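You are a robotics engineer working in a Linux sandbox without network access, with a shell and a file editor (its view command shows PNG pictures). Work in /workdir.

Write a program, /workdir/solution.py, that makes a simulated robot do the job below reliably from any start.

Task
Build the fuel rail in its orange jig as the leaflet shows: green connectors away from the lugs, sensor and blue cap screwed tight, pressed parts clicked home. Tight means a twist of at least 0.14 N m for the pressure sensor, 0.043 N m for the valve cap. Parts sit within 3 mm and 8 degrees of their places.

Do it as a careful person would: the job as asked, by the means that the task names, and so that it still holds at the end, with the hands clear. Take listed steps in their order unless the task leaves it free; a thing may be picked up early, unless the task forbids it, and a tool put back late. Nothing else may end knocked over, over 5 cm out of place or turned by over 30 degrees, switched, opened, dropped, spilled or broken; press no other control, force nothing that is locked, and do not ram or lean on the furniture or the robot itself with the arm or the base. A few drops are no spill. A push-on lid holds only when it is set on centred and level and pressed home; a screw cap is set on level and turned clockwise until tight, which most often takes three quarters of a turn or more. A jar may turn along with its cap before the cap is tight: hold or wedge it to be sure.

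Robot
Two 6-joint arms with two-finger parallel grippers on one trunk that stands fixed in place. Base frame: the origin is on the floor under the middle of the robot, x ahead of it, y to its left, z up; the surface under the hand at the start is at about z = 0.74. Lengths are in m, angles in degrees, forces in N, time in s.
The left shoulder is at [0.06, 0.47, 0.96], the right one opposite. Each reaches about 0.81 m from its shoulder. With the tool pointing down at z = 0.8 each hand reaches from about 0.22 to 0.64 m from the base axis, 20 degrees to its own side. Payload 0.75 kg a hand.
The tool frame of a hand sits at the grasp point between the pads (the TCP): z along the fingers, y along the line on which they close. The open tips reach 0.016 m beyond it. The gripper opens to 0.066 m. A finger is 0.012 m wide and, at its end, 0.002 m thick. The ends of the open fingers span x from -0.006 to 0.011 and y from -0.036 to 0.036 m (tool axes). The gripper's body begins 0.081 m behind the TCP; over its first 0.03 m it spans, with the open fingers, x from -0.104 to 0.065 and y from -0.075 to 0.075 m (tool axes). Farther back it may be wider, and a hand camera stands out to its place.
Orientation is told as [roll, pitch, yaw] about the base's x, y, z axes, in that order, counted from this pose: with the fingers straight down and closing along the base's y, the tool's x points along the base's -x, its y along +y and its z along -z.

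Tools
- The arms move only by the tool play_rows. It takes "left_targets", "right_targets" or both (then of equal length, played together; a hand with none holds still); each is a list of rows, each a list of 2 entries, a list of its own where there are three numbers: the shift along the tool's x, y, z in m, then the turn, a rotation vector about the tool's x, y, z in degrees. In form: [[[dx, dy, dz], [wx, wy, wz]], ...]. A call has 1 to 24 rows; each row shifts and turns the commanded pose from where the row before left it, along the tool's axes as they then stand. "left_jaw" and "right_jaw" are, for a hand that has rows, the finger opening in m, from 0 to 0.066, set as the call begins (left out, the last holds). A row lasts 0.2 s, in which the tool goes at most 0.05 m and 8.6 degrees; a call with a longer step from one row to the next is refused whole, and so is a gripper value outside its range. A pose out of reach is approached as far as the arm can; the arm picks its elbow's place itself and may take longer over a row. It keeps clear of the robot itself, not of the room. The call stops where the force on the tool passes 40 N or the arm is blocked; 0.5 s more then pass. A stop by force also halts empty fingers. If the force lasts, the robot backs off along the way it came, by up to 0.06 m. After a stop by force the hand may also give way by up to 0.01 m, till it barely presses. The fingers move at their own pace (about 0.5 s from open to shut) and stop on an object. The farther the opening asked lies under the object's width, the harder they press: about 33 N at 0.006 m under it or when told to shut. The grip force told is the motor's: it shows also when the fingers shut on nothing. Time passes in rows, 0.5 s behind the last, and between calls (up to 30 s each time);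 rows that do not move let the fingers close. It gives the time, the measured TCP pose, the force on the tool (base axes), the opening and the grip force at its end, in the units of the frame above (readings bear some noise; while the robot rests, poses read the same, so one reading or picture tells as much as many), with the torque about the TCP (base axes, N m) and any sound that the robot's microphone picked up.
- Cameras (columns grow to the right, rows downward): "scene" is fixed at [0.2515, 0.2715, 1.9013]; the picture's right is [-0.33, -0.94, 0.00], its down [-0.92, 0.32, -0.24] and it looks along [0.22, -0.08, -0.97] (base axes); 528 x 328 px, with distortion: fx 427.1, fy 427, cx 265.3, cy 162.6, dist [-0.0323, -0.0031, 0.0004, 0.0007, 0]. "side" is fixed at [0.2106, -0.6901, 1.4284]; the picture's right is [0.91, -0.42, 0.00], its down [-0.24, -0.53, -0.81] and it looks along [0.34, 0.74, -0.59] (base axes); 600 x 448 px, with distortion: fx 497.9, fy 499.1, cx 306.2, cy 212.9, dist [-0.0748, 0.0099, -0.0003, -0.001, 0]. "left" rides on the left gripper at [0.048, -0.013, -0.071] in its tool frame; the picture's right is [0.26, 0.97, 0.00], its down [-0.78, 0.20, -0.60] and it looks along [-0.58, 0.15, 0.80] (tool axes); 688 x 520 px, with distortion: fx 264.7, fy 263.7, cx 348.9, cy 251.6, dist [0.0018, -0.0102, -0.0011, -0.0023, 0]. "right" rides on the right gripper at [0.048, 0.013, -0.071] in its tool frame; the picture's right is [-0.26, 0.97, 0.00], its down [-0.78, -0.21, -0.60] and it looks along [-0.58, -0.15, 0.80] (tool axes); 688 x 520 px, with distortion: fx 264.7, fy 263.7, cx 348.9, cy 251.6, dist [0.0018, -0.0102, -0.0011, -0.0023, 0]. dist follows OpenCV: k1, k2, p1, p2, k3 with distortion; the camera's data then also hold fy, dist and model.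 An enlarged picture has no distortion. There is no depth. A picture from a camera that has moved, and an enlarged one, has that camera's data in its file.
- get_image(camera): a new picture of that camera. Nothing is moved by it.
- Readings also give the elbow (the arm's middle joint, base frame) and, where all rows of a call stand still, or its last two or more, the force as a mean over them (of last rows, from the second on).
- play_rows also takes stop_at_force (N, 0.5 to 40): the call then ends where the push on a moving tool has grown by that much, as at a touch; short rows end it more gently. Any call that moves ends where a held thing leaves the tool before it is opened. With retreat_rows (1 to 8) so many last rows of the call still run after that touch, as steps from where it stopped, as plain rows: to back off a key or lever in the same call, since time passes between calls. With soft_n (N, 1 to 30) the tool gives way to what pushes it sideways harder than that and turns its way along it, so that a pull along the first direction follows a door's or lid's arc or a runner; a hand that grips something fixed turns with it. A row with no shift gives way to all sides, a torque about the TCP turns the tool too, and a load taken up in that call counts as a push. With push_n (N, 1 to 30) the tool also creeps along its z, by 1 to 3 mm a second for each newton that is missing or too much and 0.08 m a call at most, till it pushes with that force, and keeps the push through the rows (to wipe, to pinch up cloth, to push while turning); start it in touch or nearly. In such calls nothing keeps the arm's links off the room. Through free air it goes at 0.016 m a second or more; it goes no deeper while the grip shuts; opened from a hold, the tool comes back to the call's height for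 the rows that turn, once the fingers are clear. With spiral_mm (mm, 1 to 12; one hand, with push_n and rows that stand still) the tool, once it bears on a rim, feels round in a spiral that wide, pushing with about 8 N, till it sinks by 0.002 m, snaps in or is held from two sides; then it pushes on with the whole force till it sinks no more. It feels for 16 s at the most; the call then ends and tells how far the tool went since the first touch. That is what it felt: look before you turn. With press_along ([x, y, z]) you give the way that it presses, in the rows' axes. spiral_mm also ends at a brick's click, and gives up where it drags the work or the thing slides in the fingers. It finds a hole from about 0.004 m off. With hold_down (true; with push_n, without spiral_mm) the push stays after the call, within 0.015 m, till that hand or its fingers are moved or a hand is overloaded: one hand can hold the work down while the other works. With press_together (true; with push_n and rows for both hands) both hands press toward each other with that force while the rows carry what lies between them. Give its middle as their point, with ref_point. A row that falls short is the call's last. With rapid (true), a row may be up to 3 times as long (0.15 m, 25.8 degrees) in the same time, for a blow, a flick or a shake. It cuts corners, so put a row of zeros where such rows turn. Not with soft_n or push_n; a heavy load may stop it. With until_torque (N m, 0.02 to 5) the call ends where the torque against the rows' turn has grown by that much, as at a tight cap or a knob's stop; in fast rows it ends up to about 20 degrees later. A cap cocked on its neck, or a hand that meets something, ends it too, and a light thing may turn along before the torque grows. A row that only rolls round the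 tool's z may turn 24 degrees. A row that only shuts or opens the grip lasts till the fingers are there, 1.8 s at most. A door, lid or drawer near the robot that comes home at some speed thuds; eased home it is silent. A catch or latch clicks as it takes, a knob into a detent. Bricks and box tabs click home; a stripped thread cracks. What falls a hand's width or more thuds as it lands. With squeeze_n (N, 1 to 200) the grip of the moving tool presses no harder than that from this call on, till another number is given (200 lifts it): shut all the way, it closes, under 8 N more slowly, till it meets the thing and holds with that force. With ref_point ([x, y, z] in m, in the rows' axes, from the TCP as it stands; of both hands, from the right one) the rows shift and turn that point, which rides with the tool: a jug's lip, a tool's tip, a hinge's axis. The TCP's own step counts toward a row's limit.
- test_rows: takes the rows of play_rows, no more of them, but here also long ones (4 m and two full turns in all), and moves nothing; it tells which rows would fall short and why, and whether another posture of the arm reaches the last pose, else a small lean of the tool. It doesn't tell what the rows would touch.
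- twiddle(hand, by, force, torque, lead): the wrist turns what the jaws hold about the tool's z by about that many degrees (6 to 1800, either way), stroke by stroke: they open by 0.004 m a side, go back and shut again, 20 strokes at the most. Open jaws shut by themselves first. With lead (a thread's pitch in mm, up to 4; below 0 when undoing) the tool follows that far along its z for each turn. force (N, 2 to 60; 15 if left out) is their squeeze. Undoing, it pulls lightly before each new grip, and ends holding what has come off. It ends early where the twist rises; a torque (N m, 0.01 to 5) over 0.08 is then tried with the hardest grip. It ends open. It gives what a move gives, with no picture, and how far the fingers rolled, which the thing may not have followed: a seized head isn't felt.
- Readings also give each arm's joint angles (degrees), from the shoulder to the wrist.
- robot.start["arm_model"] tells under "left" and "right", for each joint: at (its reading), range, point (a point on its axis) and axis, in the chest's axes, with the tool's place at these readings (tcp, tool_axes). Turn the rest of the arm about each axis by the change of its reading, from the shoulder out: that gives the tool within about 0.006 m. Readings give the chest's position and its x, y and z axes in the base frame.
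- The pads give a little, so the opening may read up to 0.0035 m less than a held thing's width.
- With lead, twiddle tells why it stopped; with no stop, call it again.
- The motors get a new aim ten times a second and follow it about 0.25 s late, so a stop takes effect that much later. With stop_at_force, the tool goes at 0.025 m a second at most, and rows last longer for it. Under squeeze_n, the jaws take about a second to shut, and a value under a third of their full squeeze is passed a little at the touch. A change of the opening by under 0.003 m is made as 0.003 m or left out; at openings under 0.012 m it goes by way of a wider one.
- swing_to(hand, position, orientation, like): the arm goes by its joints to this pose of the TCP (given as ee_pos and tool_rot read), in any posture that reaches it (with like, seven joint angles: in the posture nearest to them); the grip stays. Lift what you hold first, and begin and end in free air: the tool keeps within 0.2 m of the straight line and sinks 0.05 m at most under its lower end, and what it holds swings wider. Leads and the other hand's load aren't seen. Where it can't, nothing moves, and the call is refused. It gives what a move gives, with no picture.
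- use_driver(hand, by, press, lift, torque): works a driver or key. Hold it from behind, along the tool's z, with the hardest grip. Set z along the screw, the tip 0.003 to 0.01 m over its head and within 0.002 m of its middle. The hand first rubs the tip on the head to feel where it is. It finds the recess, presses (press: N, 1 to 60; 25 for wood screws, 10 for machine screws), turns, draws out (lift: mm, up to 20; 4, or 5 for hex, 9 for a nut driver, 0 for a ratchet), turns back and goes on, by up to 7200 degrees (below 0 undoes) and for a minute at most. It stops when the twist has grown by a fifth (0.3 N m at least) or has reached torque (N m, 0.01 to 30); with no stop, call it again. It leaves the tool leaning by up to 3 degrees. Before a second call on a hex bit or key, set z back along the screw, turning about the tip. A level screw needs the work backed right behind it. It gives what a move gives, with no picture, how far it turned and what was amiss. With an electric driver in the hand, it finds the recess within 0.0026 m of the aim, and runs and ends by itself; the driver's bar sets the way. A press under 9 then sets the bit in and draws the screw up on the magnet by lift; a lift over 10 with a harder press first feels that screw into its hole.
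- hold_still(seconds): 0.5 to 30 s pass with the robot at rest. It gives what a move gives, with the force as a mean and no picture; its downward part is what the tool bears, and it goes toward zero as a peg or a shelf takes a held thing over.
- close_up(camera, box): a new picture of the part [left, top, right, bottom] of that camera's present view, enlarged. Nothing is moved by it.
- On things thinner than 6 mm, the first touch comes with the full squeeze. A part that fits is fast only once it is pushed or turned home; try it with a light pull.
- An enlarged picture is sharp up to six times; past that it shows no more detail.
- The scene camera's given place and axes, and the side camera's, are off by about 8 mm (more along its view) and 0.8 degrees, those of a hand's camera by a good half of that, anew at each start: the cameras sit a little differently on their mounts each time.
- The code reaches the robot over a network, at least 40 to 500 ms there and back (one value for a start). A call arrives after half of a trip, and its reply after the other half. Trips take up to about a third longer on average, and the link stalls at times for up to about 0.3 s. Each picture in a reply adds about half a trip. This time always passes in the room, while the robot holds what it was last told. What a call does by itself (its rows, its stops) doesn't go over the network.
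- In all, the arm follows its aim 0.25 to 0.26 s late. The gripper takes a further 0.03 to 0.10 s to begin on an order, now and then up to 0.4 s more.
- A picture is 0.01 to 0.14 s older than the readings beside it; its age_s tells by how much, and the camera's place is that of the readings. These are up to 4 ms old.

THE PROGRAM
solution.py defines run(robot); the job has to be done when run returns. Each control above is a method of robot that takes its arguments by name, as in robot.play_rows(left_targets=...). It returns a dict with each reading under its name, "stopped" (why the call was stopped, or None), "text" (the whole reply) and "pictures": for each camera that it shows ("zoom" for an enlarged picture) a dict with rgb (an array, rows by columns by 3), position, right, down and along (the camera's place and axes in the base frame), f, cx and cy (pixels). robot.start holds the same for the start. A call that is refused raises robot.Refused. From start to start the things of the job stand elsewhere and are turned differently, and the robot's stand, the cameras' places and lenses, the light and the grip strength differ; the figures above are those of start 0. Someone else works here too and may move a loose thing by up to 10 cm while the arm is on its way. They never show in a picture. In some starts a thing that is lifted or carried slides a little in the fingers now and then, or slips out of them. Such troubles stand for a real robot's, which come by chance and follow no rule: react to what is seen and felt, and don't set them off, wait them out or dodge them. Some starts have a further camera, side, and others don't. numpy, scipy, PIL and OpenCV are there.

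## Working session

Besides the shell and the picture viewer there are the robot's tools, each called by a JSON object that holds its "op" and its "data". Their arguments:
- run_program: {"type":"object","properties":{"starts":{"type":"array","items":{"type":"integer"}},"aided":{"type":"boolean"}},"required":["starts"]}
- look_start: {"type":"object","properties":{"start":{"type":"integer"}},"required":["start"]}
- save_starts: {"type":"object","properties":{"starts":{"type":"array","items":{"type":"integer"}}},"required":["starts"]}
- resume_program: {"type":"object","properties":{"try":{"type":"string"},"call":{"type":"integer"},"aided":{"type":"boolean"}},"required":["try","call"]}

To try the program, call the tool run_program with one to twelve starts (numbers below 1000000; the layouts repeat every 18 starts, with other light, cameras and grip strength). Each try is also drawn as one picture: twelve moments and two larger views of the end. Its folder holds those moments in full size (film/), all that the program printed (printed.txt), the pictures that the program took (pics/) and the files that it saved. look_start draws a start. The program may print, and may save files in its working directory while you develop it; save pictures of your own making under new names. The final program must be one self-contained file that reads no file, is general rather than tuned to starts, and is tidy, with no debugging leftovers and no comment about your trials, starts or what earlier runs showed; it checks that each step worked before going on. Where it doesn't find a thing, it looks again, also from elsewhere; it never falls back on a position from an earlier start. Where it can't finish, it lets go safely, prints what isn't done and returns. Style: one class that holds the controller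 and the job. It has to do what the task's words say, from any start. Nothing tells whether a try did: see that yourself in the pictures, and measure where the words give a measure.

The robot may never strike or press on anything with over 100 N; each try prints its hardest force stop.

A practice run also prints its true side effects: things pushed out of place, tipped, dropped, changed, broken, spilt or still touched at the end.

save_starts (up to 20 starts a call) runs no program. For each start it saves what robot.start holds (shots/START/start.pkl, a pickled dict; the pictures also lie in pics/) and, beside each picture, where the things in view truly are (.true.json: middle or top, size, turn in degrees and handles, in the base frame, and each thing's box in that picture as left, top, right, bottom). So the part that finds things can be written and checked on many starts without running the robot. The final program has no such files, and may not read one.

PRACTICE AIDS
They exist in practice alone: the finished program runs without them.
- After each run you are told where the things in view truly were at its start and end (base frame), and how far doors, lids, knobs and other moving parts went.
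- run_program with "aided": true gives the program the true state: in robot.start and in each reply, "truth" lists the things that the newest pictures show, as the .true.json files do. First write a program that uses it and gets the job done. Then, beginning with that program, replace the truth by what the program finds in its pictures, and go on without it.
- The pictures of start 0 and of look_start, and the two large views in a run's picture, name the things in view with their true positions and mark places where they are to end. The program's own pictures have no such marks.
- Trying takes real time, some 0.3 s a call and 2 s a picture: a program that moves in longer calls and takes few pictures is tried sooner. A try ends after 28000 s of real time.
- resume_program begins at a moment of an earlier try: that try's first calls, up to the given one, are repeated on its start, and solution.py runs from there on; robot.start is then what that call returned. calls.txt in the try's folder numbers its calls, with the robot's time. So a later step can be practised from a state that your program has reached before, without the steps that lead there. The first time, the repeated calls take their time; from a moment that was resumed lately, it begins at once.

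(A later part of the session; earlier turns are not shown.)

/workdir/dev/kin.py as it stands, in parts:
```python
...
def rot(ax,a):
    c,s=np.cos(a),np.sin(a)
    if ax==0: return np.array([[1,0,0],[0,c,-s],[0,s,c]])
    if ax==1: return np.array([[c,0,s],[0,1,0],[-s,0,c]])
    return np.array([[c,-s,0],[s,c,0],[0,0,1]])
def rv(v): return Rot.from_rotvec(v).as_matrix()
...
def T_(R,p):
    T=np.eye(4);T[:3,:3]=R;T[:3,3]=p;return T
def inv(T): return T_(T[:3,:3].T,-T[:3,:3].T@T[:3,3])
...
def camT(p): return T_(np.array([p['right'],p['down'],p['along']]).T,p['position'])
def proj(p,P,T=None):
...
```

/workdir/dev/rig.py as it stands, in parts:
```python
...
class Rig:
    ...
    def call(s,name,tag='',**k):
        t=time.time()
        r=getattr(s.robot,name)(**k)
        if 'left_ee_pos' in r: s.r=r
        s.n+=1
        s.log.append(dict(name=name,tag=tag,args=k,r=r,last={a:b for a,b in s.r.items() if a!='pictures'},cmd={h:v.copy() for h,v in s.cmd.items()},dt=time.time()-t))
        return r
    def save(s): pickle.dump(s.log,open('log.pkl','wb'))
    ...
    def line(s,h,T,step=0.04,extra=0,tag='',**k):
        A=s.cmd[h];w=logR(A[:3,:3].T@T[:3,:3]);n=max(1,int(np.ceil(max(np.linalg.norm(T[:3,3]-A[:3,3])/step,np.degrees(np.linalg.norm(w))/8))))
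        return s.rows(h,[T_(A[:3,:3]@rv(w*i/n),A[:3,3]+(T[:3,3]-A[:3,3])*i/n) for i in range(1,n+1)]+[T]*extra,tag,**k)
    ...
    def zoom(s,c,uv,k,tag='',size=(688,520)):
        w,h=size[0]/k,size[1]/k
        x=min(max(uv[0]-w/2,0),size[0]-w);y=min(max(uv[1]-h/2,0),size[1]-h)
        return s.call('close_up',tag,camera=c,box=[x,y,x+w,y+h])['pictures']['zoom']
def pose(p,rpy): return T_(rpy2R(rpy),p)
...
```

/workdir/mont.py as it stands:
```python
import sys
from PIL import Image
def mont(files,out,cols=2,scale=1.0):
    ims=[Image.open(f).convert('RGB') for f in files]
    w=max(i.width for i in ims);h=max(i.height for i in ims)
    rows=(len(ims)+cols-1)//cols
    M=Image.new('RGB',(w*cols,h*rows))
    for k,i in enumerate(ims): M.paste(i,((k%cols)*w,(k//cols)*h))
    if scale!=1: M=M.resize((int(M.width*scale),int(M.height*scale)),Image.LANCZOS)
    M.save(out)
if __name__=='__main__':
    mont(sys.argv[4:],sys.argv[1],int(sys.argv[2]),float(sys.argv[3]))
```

View /workdir/tmp/a.png

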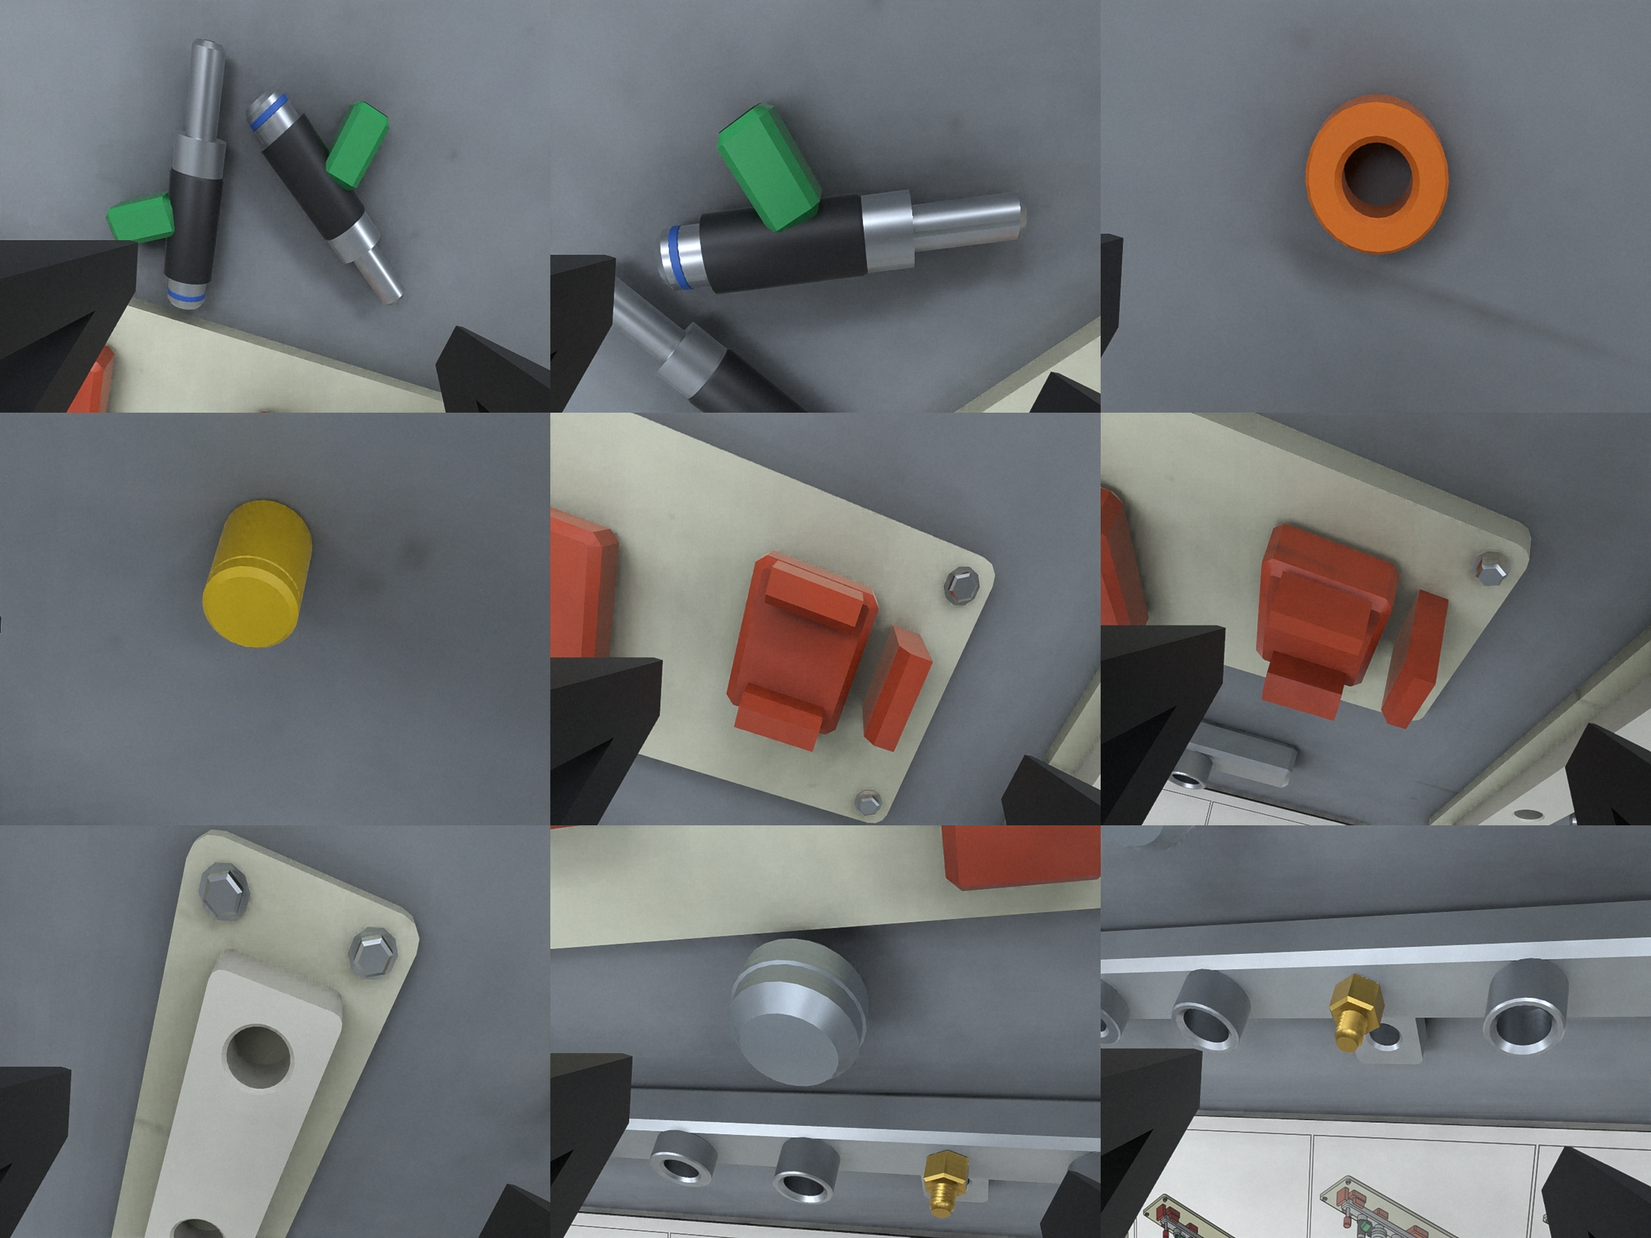

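View /workdir/tmp/b.png

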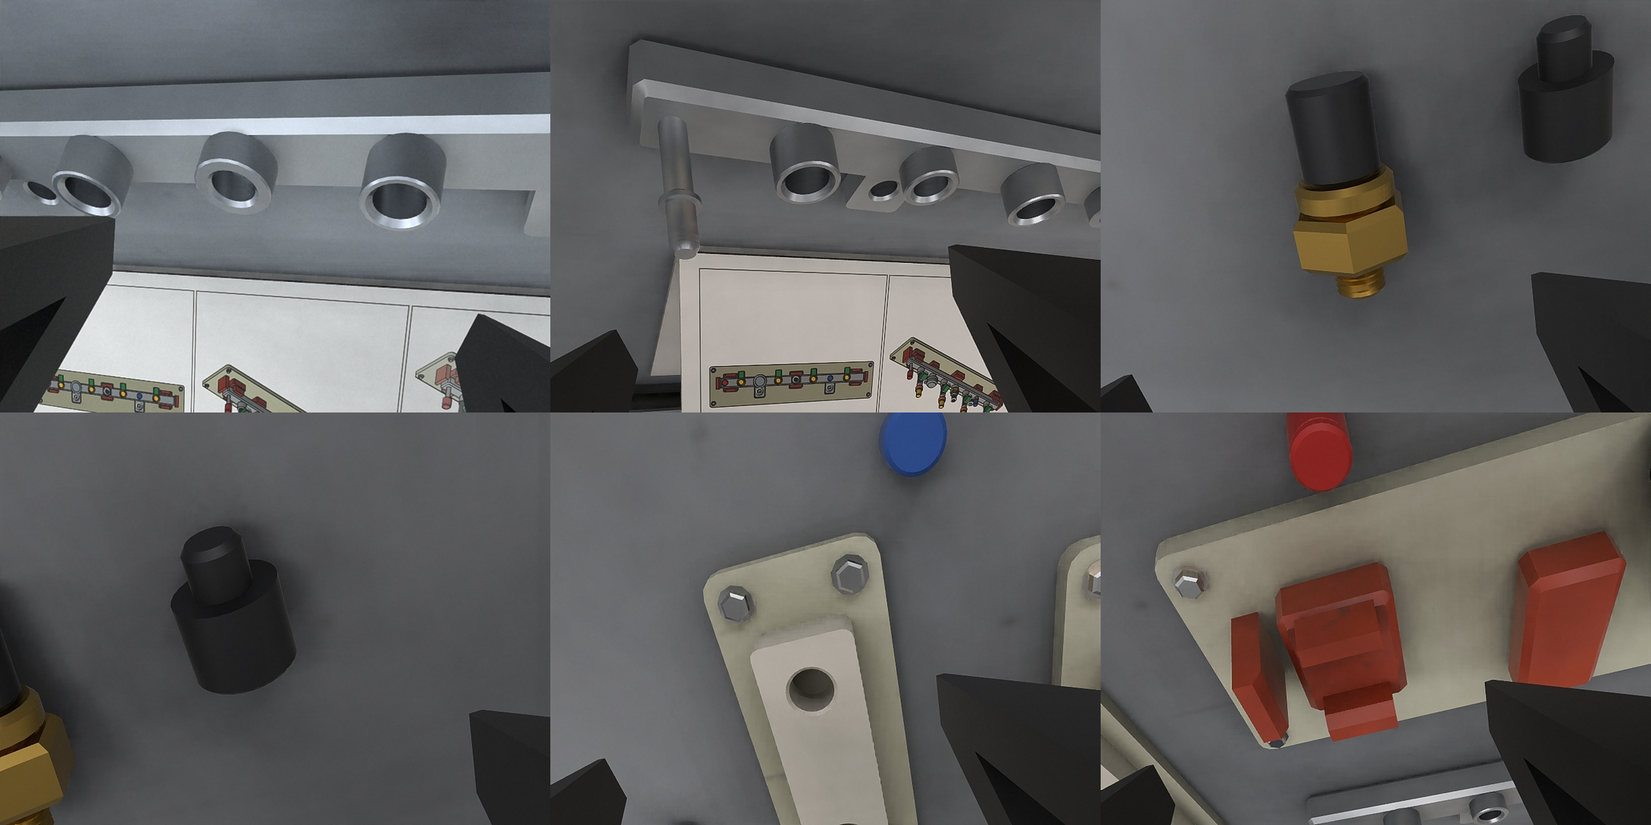

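```bash
cd /workdir; cat > tmp/o2.py <<'EOF'
import sys;sys.path.insert(0,'dev')
from kin import *
import pickle,cv2
L=pickle.load(open('runs/005_start0/log.pkl','rb'))
Z=[e['r']['pictures']['zoom'] for e in L if e['name']=='close_up' and e['args']['camera']=='scene']
def ortho(x0,x1,y0,y1,z,res):
    X,Y=np.meshgrid(np.arange(x1,x0,-res),np.arange(y1,y0,-res),indexing='ij')
    P=np.stack([X,Y,X*0+z],-1); out=np.zeros(X.shape+(3,),np.uint8)
    for p in Z:
        uv=proj(p,P).astype(np.float32); h,w=p['rgb'].shape[:2]
        m=(uv[...,0]>1)&(uv[...,0]<w-2)&(uv[...,1]>1)&(uv[...,1]<h-2)
        out[m]=cv2.remap(p['rgb'],uv[...,0],uv[...,1],cv2.INTER_CUBIC)[m]
    out=np.clip(out*1.35,0,255).astype(np.uint8)
    for x in np.arange(np.ceil(x0*50)/50,x1,0.02):
        v=int(round((x1-x)/res)); cv2.line(out,(0,v),(8,v),(255,255,0)); cv2.putText(out,'%d'%round(x*1000),(10,v+4),0,0.4,(255,255,0))
    for y in np.arange(np.ceil(y0*50)/50,y1,0.02):
        u=int(round((y1-y)/res)); cv2.line(out,(u,0),(u,8),(255,255,0)); cv2.putText(out,'%d'%round(y*1000),(u-10,20),0,0.4,(255,255,0))
    return out
cv2.imwrite('tmp/a.png',ortho(0.38,0.72,-0.26,0.46,0.755,0.0004)[...,::-1])
EOF
python3 tmp/o2.py
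```

```text
(no output)
```

View /workdir/tmp/a.png

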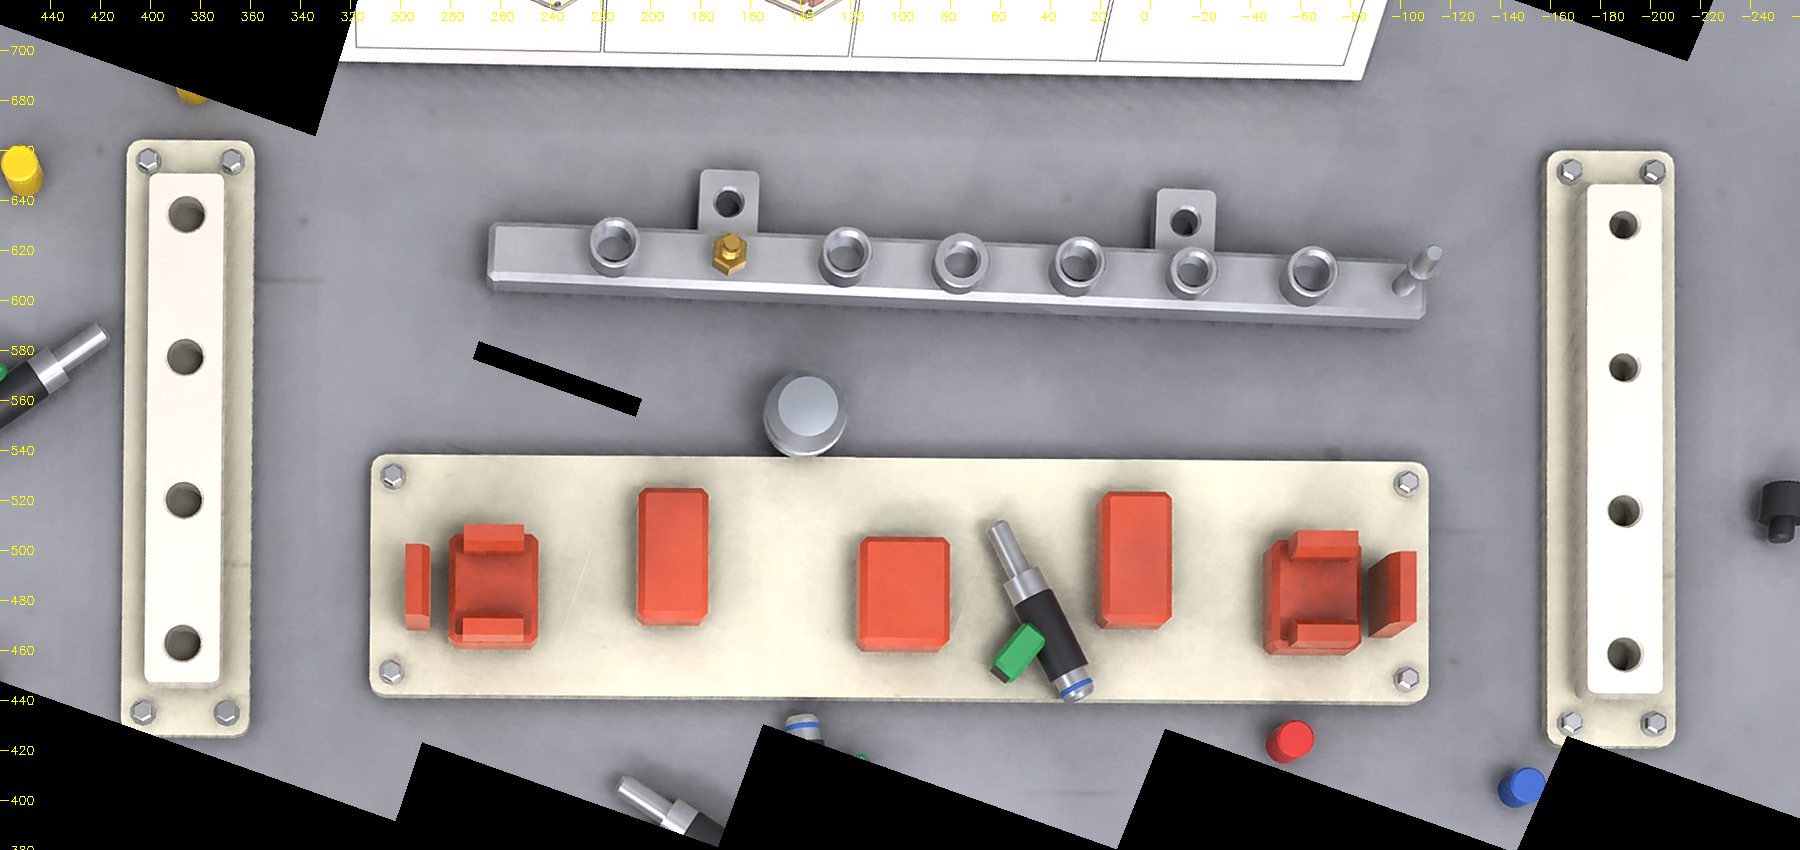

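```bash
cd /workdir; python3 - <<'EOF'
import pickle,json,glob,numpy as np
from PIL import Image
S={}
for f in glob.glob('shots/*/pics/*.true.json'):
    for t in json.load(open(f))['things']: S.setdefault(t['name'],set()).add(tuple(t['size']))
print(S)
L=pickle.load(open('runs/005_start0/log.pkl','rb'))
Z=[e['r']['pictures']['zoom'] for e in L if e['name']=='close_up' and e['args']['camera']=='side']
for k,p in enumerate(Z): Image.fromarray(np.clip(p['rgb']*1.4,0,255).astype(np.uint8)).save(f'tmp/s{k}.png')
EOF
python3 mont.py tmp/a.png 3 1 tmp/s0.png tmp/s2.png tmp/s3.png tmp/s5.png tmp/s8.png tmp/s10.png
```

```text
{'fuel rail': {(0.38, 0.051, 0.058)}, 'cushion ring': {(0.021, 0.02, 0.01)}, 'nozzle cap': {(0.015, 0.015, 0.018)}, 'fuel injector': {(0.017, 0.036, 0.078)}, 'pressure sensor': {(0.028, 0.024, 0.045)}, 'pulse damper': {(0.032, 0.032, 0.032)}, 'mounting bush': {(0.018, 0.018, 0.022)}}
```

View /workdir/tmp/a.png

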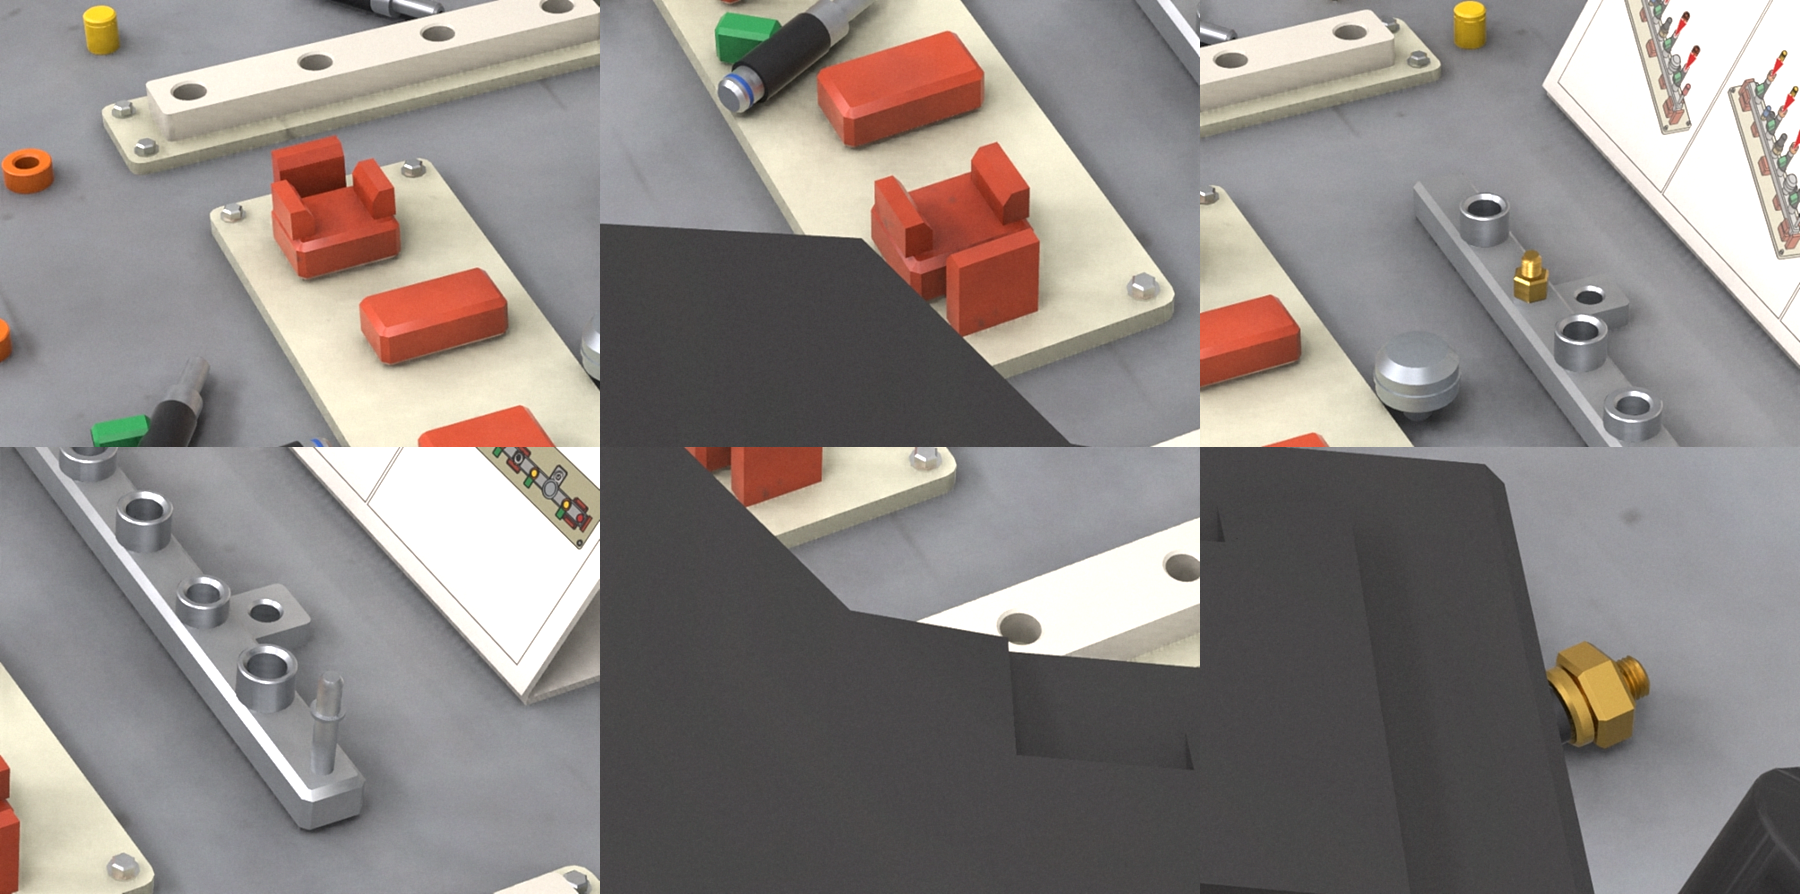

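```bash
cd /workdir; cat > dev/geo.py <<'EOF'
import cv2
from types import SimpleNamespace as NS
from scipy.spatial import ConvexHull
from kin import *
MM=1e-3
COUNTS={'memo':None,'i':0}
def count(x):
    m=COUNTS['memo']
    if m is None: return x
    i=COUNTS['i'];COUNTS['i']+=1
    if i>=len(m): m.append(x)
    return m[i]
def unit(v): return v/np.maximum(np.linalg.norm(v,axis=-1,keepdims=True),1e-12)
def solid(points,paint,step=3.0,floor=False):
    P=np.array(points,float); H=ConvexHull(P,qhull_options='Qt')
    E=[]; mid=P[H.simplices].mean(1)
    for a,nb in enumerate(H.neighbors):
        for k,b in enumerate(nb):
            if b>a and H.equations[a,:3]@H.equations[b,:3]<0.999:
                i,j=sorted(np.delete(H.simplices[a],k)); E.append((i,j,a,b))
    rows=[]
    for i,j,a,b in sorted(E):
        t=P[j]-P[i]; n=count(int(np.linalg.norm(t)/step+0.5)); t=unit(t)
        if not floor and max(P[i,2],P[j,2])<P[:,2].min()+1e-6: continue
        d=[unit((mid[f]-P[i])-t*((mid[f]-P[i])@t)) for f in (a,b)]
        for s in (np.arange(n)+0.5)/max(n,1):
            rows.append(np.r_[(P[i]+s*(P[j]-P[i]))*MM,t,H.equations[a,:3],H.equations[b,:3],d[0],d[1],paint,paint])
    eq=np.unique(np.round(H.equations,6),axis=0)*[1,1,1,MM]
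    return NS(creases=rows,planes=[eq],cones=[],bands=[])
def turned(profile,at=(0,0),step=3.0,hide=True):
    pr=np.array([p[:2] for p in profile],float); paint=[]
    for p in profile: paint.append(p[2] if len(p)>2 else paint[-1])
    d=unit(np.diff(pr,axis=0)); rows=[];bands=[]
    for k in range(1,len(pr)-1):
        r,z=pr[k]; n=count(max(10,int(2*np.pi*r/step)))
        for a in (np.arange(n)+0.37*k)*2*np.pi/n:
            c,s=np.cos(a),np.sin(a); up=lambda v:(v[0]*c,v[0]*s,v[1])
            rows.append(np.r_[(at[0]+r*c)*MM,(at[1]+r*s)*MM,z*MM,-s,c,0,up((d[k-1,1],-d[k-1,0])),up((d[k,1],-d[k,0])),up(-d[k-1]),up(d[k]),paint[k-1],paint[k]])
    for k in range(len(d)):
        n=count(int(np.linalg.norm(pr[k+1]-pr[k])/step*1.5+0.3))
        if d[k,1]>0.3:
            for s in (np.arange(n)+0.5)/max(n,1): bands.append(np.r_[np.r_[at,pr[k]+s*(pr[k+1]-pr[k])]*MM,d[k],paint[k]])
    cones=[np.r_[at,pr[k],pr[k+1]-pr[k]]*MM for k in range(len(d))] if hide else []
    return NS(creases=rows,planes=[],cones=cones,bands=bands)
def block(x0,x1,y0,y1,z0,z1,c=0.0,top=None):
    top=c if top is None else top
    P=[]
    for x,sx in ((x0,1),(x1,-1)):
        for y,sy in ((y0,1),(y1,-1)):
            for z in (z0,z1-top): P+=[(x+sx*c,y,z),(x,y+sy*c,z)] if c else [(x,y,z)]
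            if top: P.append((x+sx*max(c,top),y+sy*max(c,top),z1))
    return P
def rounded(hx,hy,r,z0,z1,x=0,y=0):
    return [(x+sx*(hx-r+r*np.cos(a)),y+sy*(hy-r+r*np.sin(a)),z) for sx in(1,-1) for sy in(1,-1) for a in np.radians([0,30,60,90]) for z in(z0,z1)]
def hexagon(flats,z0,z1,x=0,y=0,phase=0):
    return [(x+flats/3**.5*np.cos(a),y+flats/3**.5*np.sin(a),z) for a in np.radians(np.arange(6)*60+phase) for z in(z0,z1)]
def shape(*pieces):
    cat=lambda k,w:np.array([r for p in pieces for r in getattr(p,k)]).reshape(-1,w)
    planes=[e for p in pieces for e in p.planes]
    return NS(creases=cat('creases',20),bands=cat('bands',7),cones=cat('cones',6),planes=np.vstack(planes+[np.zeros((0,4))]),first=np.cumsum([0]+[len(e) for e in planes])[:-1])
def hidden(sh,P,eye):
    D=eye-P; out=np.zeros(len(P),bool)
    if len(sh.planes):
        h=P@sh.planes[:,:3].T+sh.planes[:,3]; v=D@sh.planes[:,:3].T
        t=-h/np.where(np.abs(v)<1e-12,1e-12,v)
        t0=np.maximum.reduceat(np.where(v<-1e-12,t,0),sh.first,1); t1=np.minimum.reduceat(np.where(v<-1e-12,1,t),sh.first,1)
        out|=(np.maximum(t0,0)<np.minimum(t1,1)).any(1)
    if len(sh.cones):
        x,y,r,z,dr,dz=sh.cones.T
        Dz=np.where(np.abs(D[:,2:])<1e-7,1e-7,D[:,2:]); t0=(z-P[:,2:])/Dz; dt=dz/Dz
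        ax,ay=P[:,:1]+t0*D[:,:1]-x,P[:,1:2]+t0*D[:,1:2]-y; bx,by=dt*D[:,:1],dt*D[:,1:2]
        a=bx*bx+by*by-dr*dr; b=ax*bx+ay*by-r*dr; c=ax*ax+ay*ay-r*r
        disc=b*b-a*c; root=np.sqrt(np.maximum(disc,0)); a=np.where(np.abs(a)<1e-18,1e-18,a)
        for s in ((-b+root)/a,(-b-root)/a):
            t=t0+s*dt; out|=((disc>0)&(s>=0)&(s<=1)&(t>0)&(t<1)).any(1)
    return out
def outline(sh,eye,keep=None):
    """point, tangent, direction across, paint before, paint after (-1: whatever lies behind)"""
    c=sh.creases; P=c[:,:3]; v=unit(eye-P)
    f1=(c[:,6:9]*v).sum(1)>0.02; f2=(c[:,9:12]*v).sum(1)>0.02
    across=c[:,15:18]*f2[:,None]-c[:,12:15]*f1[:,None]; across[f2&~f1]*=-1
    A=np.c_[P,c[:,3:6],across,np.where(f1,c[:,18],c[:,19]),np.where(f1&f2,c[:,19],-1),unit(c[:,6:9]+c[:,9:12])]
    ok=f1|f2; parts=[A]; oks=[ok]
    if len(sh.bands):
        x,y,r,z,dr,dz,paint=sh.bands.T
        k=(r-dr/dz*(z-eye[2]))/np.hypot(eye[0]-x,eye[1]-y); base=np.arctan2(eye[1]-y,eye[0]-x)
        for s in (1,-1):
            a=base+s*np.arccos(np.clip(k,-1,1)); co,si=np.cos(a),np.sin(a); n=np.c_[dz*co,dz*si,-dr]
            parts.append(np.c_[x+r*co,y+r*si,z,dr*co,dr*si,dz,n,paint,-np.ones(len(x)),n]); oks.append(np.abs(k)<0.97)
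    A=np.vstack(parts)
    if keep is not None: return A[keep]
    idx=np.flatnonzero(np.concatenate(oks))
    idx=idx[~hidden(sh,A[idx,:3]+A[idx,11:14]*0.00025,eye)]
    return A[idx],idx
def feat(p):
    if 'feat' not in p:
        x=np.log(cv2.GaussianBlur(p['rgb'].astype(np.float32),(0,0),0.8)+20)
        p['feat']=np.dstack([x.mean(2),(x[...,0]-x[...,1]),(x[...,0]+x[...,1])/2-x[...,2]]).astype(np.float32)
    return p['feat']
def peaks(p,uv,n,R,g0=0.02):
    t=np.arange(-R-2,R+3,dtype=np.float32); tang=np.c_[-n[:,1],n[:,0]]; prof=0
    for s in (-2,0,2):
        q=(uv[:,None]+n[:,None]*t[:,None]+tang[:,None]*s).astype(np.float32)
        prof=prof+cv2.remap(feat(p),q[...,0],q[...,1],cv2.INTER_LINEAR,borderMode=cv2.BORDER_REPLICATE)/3
    g=np.linalg.norm(prof[:,2:]-prof[:,:-2],axis=2)/2
    a,b,c=g[:,:-2],g[:,1:-1],g[:,2:]
    top=(b>=a)&(b>c); pos=t[2:-2]+np.where(top,0.5*(a-c)/np.minimum(a-2*b+c,-1e-9),0)
    return pos,top*b*b/(b*b+g0*g0)
def pix(p,Tc,A):
    uv=proj(p,A[:,:3],Tc); t=unit(proj(p,A[:,:3]+A[:,3:6]*1e-4,Tc)-uv); n=np.c_[t[:,1],-t[:,0]]
    s=np.sign(((proj(p,A[:,:3]+A[:,6:9]*1e-4,Tc)-uv)*n).sum(1)+1e-15)
    return uv,n*s[:,None]
def inview(p,Tc,P,m=3):
    h,w=p['rgb'].shape[:2]; d=(P-Tc[:3,3])@Tc[:3,:3]
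    uv=proj(p,P,Tc)
    return (d[:,2]>0.02)&(np.hypot(d[:,0],d[:,1])<1.8*d[:,2])&(uv[:,0]>m)&(uv[:,0]<w-m)&(uv[:,1]>m)&(uv[:,1]<h-m)
def draw(img,p,Tc,sh,col=(0,255,255),k=1):
    A,_=outline(sh,Tc[:3,3]); A=A[inview(p,Tc,A[:,:3])]
    if not len(A): return
    uv,n=pix(p,Tc,A); t=np.c_[-n[:,1],n[:,0]]*1.5; uv=(uv+0.5)*k-0.5
    for a,b in zip(uv-t,uv+t): cv2.line(img,tuple(np.round(a*16).astype(int)),tuple(np.round(b*16).astype(int)),col,1,cv2.LINE_AA,4)
def delta(x): return T_(rv(x[3:6]),x[:3])
EOF
cat > dev/mod0.py <<'EOF'
from geo import *
METAL,ORANGE,CREAM,WHITE,BRASS,BLACK,GREEN,BLUE,RED,YELLOW,AMBER=range(11)
G=dict(px=215,py=49,pz=8,pr=7,bx=206.5,by=40,bz=13,
 top=22,ch=2.5,mw=18,md=22,lx=94,lw=14,ly0=-14,ly1=39,nx=166,nw=18,nd=22,cw=12,cy0=13.5,cy1=21.5,cz0=30,cz1=38,cy2=17,
 sx0=191,sx1=199,sx2=195,sw=17,sz0=30,sz1=38,
 hx=120,hy=26,hz=6,hr=6,hbx=112,hby=17,kx=103,ky=15,kz=20,kr=3,hp=58,hR=7.3,hR1=6.3,hR2=6.3,hR3=6.3,hR4=7,
 rw=12,rh=16,rc=3,cp=47,cp2=141,cr=10.5,cz=28,ci=8.2,cb=7,sr=11,sZ=28,si=7,sb=5.7,dr=9.5,dZ=27,di=7.3,db=6,dx=94,
 lgw=12,lgy=39,lgz=10,lgh=27,lgr=6,lgx=94,ix=178,ir=4,iz=58,ibz=42,ibr=5.5,vf=12,vz=25,vr=3.8,vt=35,vx=94)
def jig(g,st=4):
    g=NS(**g); P=[solid(rounded(g.px,g.py,g.pr,0,g.pz),CREAM,st*2,floor=False)]
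    P.append(solid(block(-g.mw,g.mw,-g.md,g.md,g.pz,g.top,g.ch),ORANGE,st,True))
    for s in (1,-1):
        P.append(solid(block(s*g.lx-g.lw,s*g.lx+g.lw,g.ly0,g.ly1,g.pz,g.top,g.ch),ORANGE,st,True))
        P.append(solid(block(s*g.nx-g.nw,s*g.nx+g.nw,-g.nd,g.nd,g.pz,g.top,g.ch),ORANGE,st,True))
        for t in (1,-1):
            P.append(solid([(s*g.nx+x,t*y,z) for x in(-g.cw,g.cw) for y,z in((g.cy0,g.top),(g.cy1,g.top),(g.cy1,g.cz1),(g.cy2,g.cz1),(g.cy0,g.cz0))],ORANGE,st))
        P.append(solid([(s*x,y,z) for y in(-g.sw,g.sw) for x,z in((g.sx0,g.pz),(g.sx1,g.pz),(g.sx1,g.sz1),(g.sx2,g.sz1),(g.sx0,g.sz0))],ORANGE,st,True))
    return shape(*P)
def holder(g,left,st=4):
    g=NS(**g); rr=[g.hR]*4 if left else [g.hR4,g.hR3,g.hR2,g.hR1]
    return shape(solid(rounded(g.hy,g.hx,g.hr,0,g.hz),CREAM,st*2),solid(rounded(g.ky,g.kx,g.kr,g.hz,g.kz),WHITE,st*2),
        *[turned([(r+1,g.kz,WHITE),(r,g.kz),(r-0.1,g.kz-1)],(0,(k-1.5)*g.hp),2,False) for k,r in enumerate(rr)])
def rail(g,st=3):
    g=NS(**g)
    def cup(x,r,z,i,b): return turned([(r+1,g.rh,METAL),(r,g.rh),(r,z-0.6),(r-0.6,z),(i,z),(b,z-(i-b)),(b,g.rh)],(x,0),st)
    P=[solid(block(-190,190,-g.rw,g.rw,0,g.rh,g.rc),METAL,st*2)]
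    P+=[cup(x,g.cr,g.cz,g.ci,g.cb) for x in(-g.cp2,-g.cp,g.cp,g.cp2)]+[cup(0,g.sr,g.sZ,g.si,g.sb),cup(g.dx,g.dr,g.dZ,g.di,g.db)]
    for s in(1,-1):
        P+=[solid(rounded(g.lgw,(g.lgy-5)/2,3,0,g.lgz,s*g.lgx,(g.lgy+5)/2),METAL,st),turned([(g.lgr+1,g.lgz,METAL),(g.lgr,g.lgz),(g.lgr-1,g.lgz-1),(g.lgr-1,g.lgz-2)],(s*g.lgx,g.lgh),st,False)]
    P.append(turned([(g.ir,g.rh,METAL),(g.ir,g.ibz-1.2),(g.ibr,g.ibz),(g.ir,g.ibz+1.2),(g.ir,g.iz-1.5),(g.ir-1,g.iz),(0,g.iz)],(g.ix,0),st))
    P+=[solid(hexagon(g.vf,g.rh,g.vz,-g.vx,0,30),BRASS,st,True),turned([(g.vr,g.vz,BRASS),(g.vr,g.vt-0.8),(g.vr-0.8,g.vt),(0,g.vt)],(-g.vx,0),st)]
    return shape(*P)
def flat(x,y,yaw,z=0.74): return T_(rot(2,np.radians(yaw)),[x,y,z])
EOF
cat > tmp/ov1.py <<'EOF'
import sys;sys.path.insert(0,'dev')
from mod0 import *
import pickle
L=pickle.load(open('runs/005_start0/log.pkl','rb'))
objs=[(jig(G),flat(0.509,0.102,-90.4)),(rail(G),flat(0.6375,0.0785,-92)),(holder(G,1),flat(0.567,0.392,-90.4)),(holder(G,0),flat(0.563,-0.19,-90.4))]
ims=[]
for c,ks,off in(('scene',(0,2,5),[0.02,0.001,0.012]),('side',(0,2,5),[0,0,0])):
    Z=[e['r']['pictures']['zoom'] for e in L if e['name']=='close_up' and e['args']['camera']==c]
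    for k in ks:
        p=Z[k]; im=p['rgb'].copy(); Tc=camT(p); Tc[:3,3]+=off
        for sh,T in objs: draw(im,p,inv(T)@Tc,sh)
        ims.append(cv2.copyMakeBorder(im,0,448-im.shape[0],0,600-im.shape[1],0))
cv2.imwrite('tmp/a.png',np.vstack([np.hstack(ims[:3]),np.hstack(ims[3:])])[...,::-1])
EOF
python3 tmp/ov1.py
```

```text
(no output)
```

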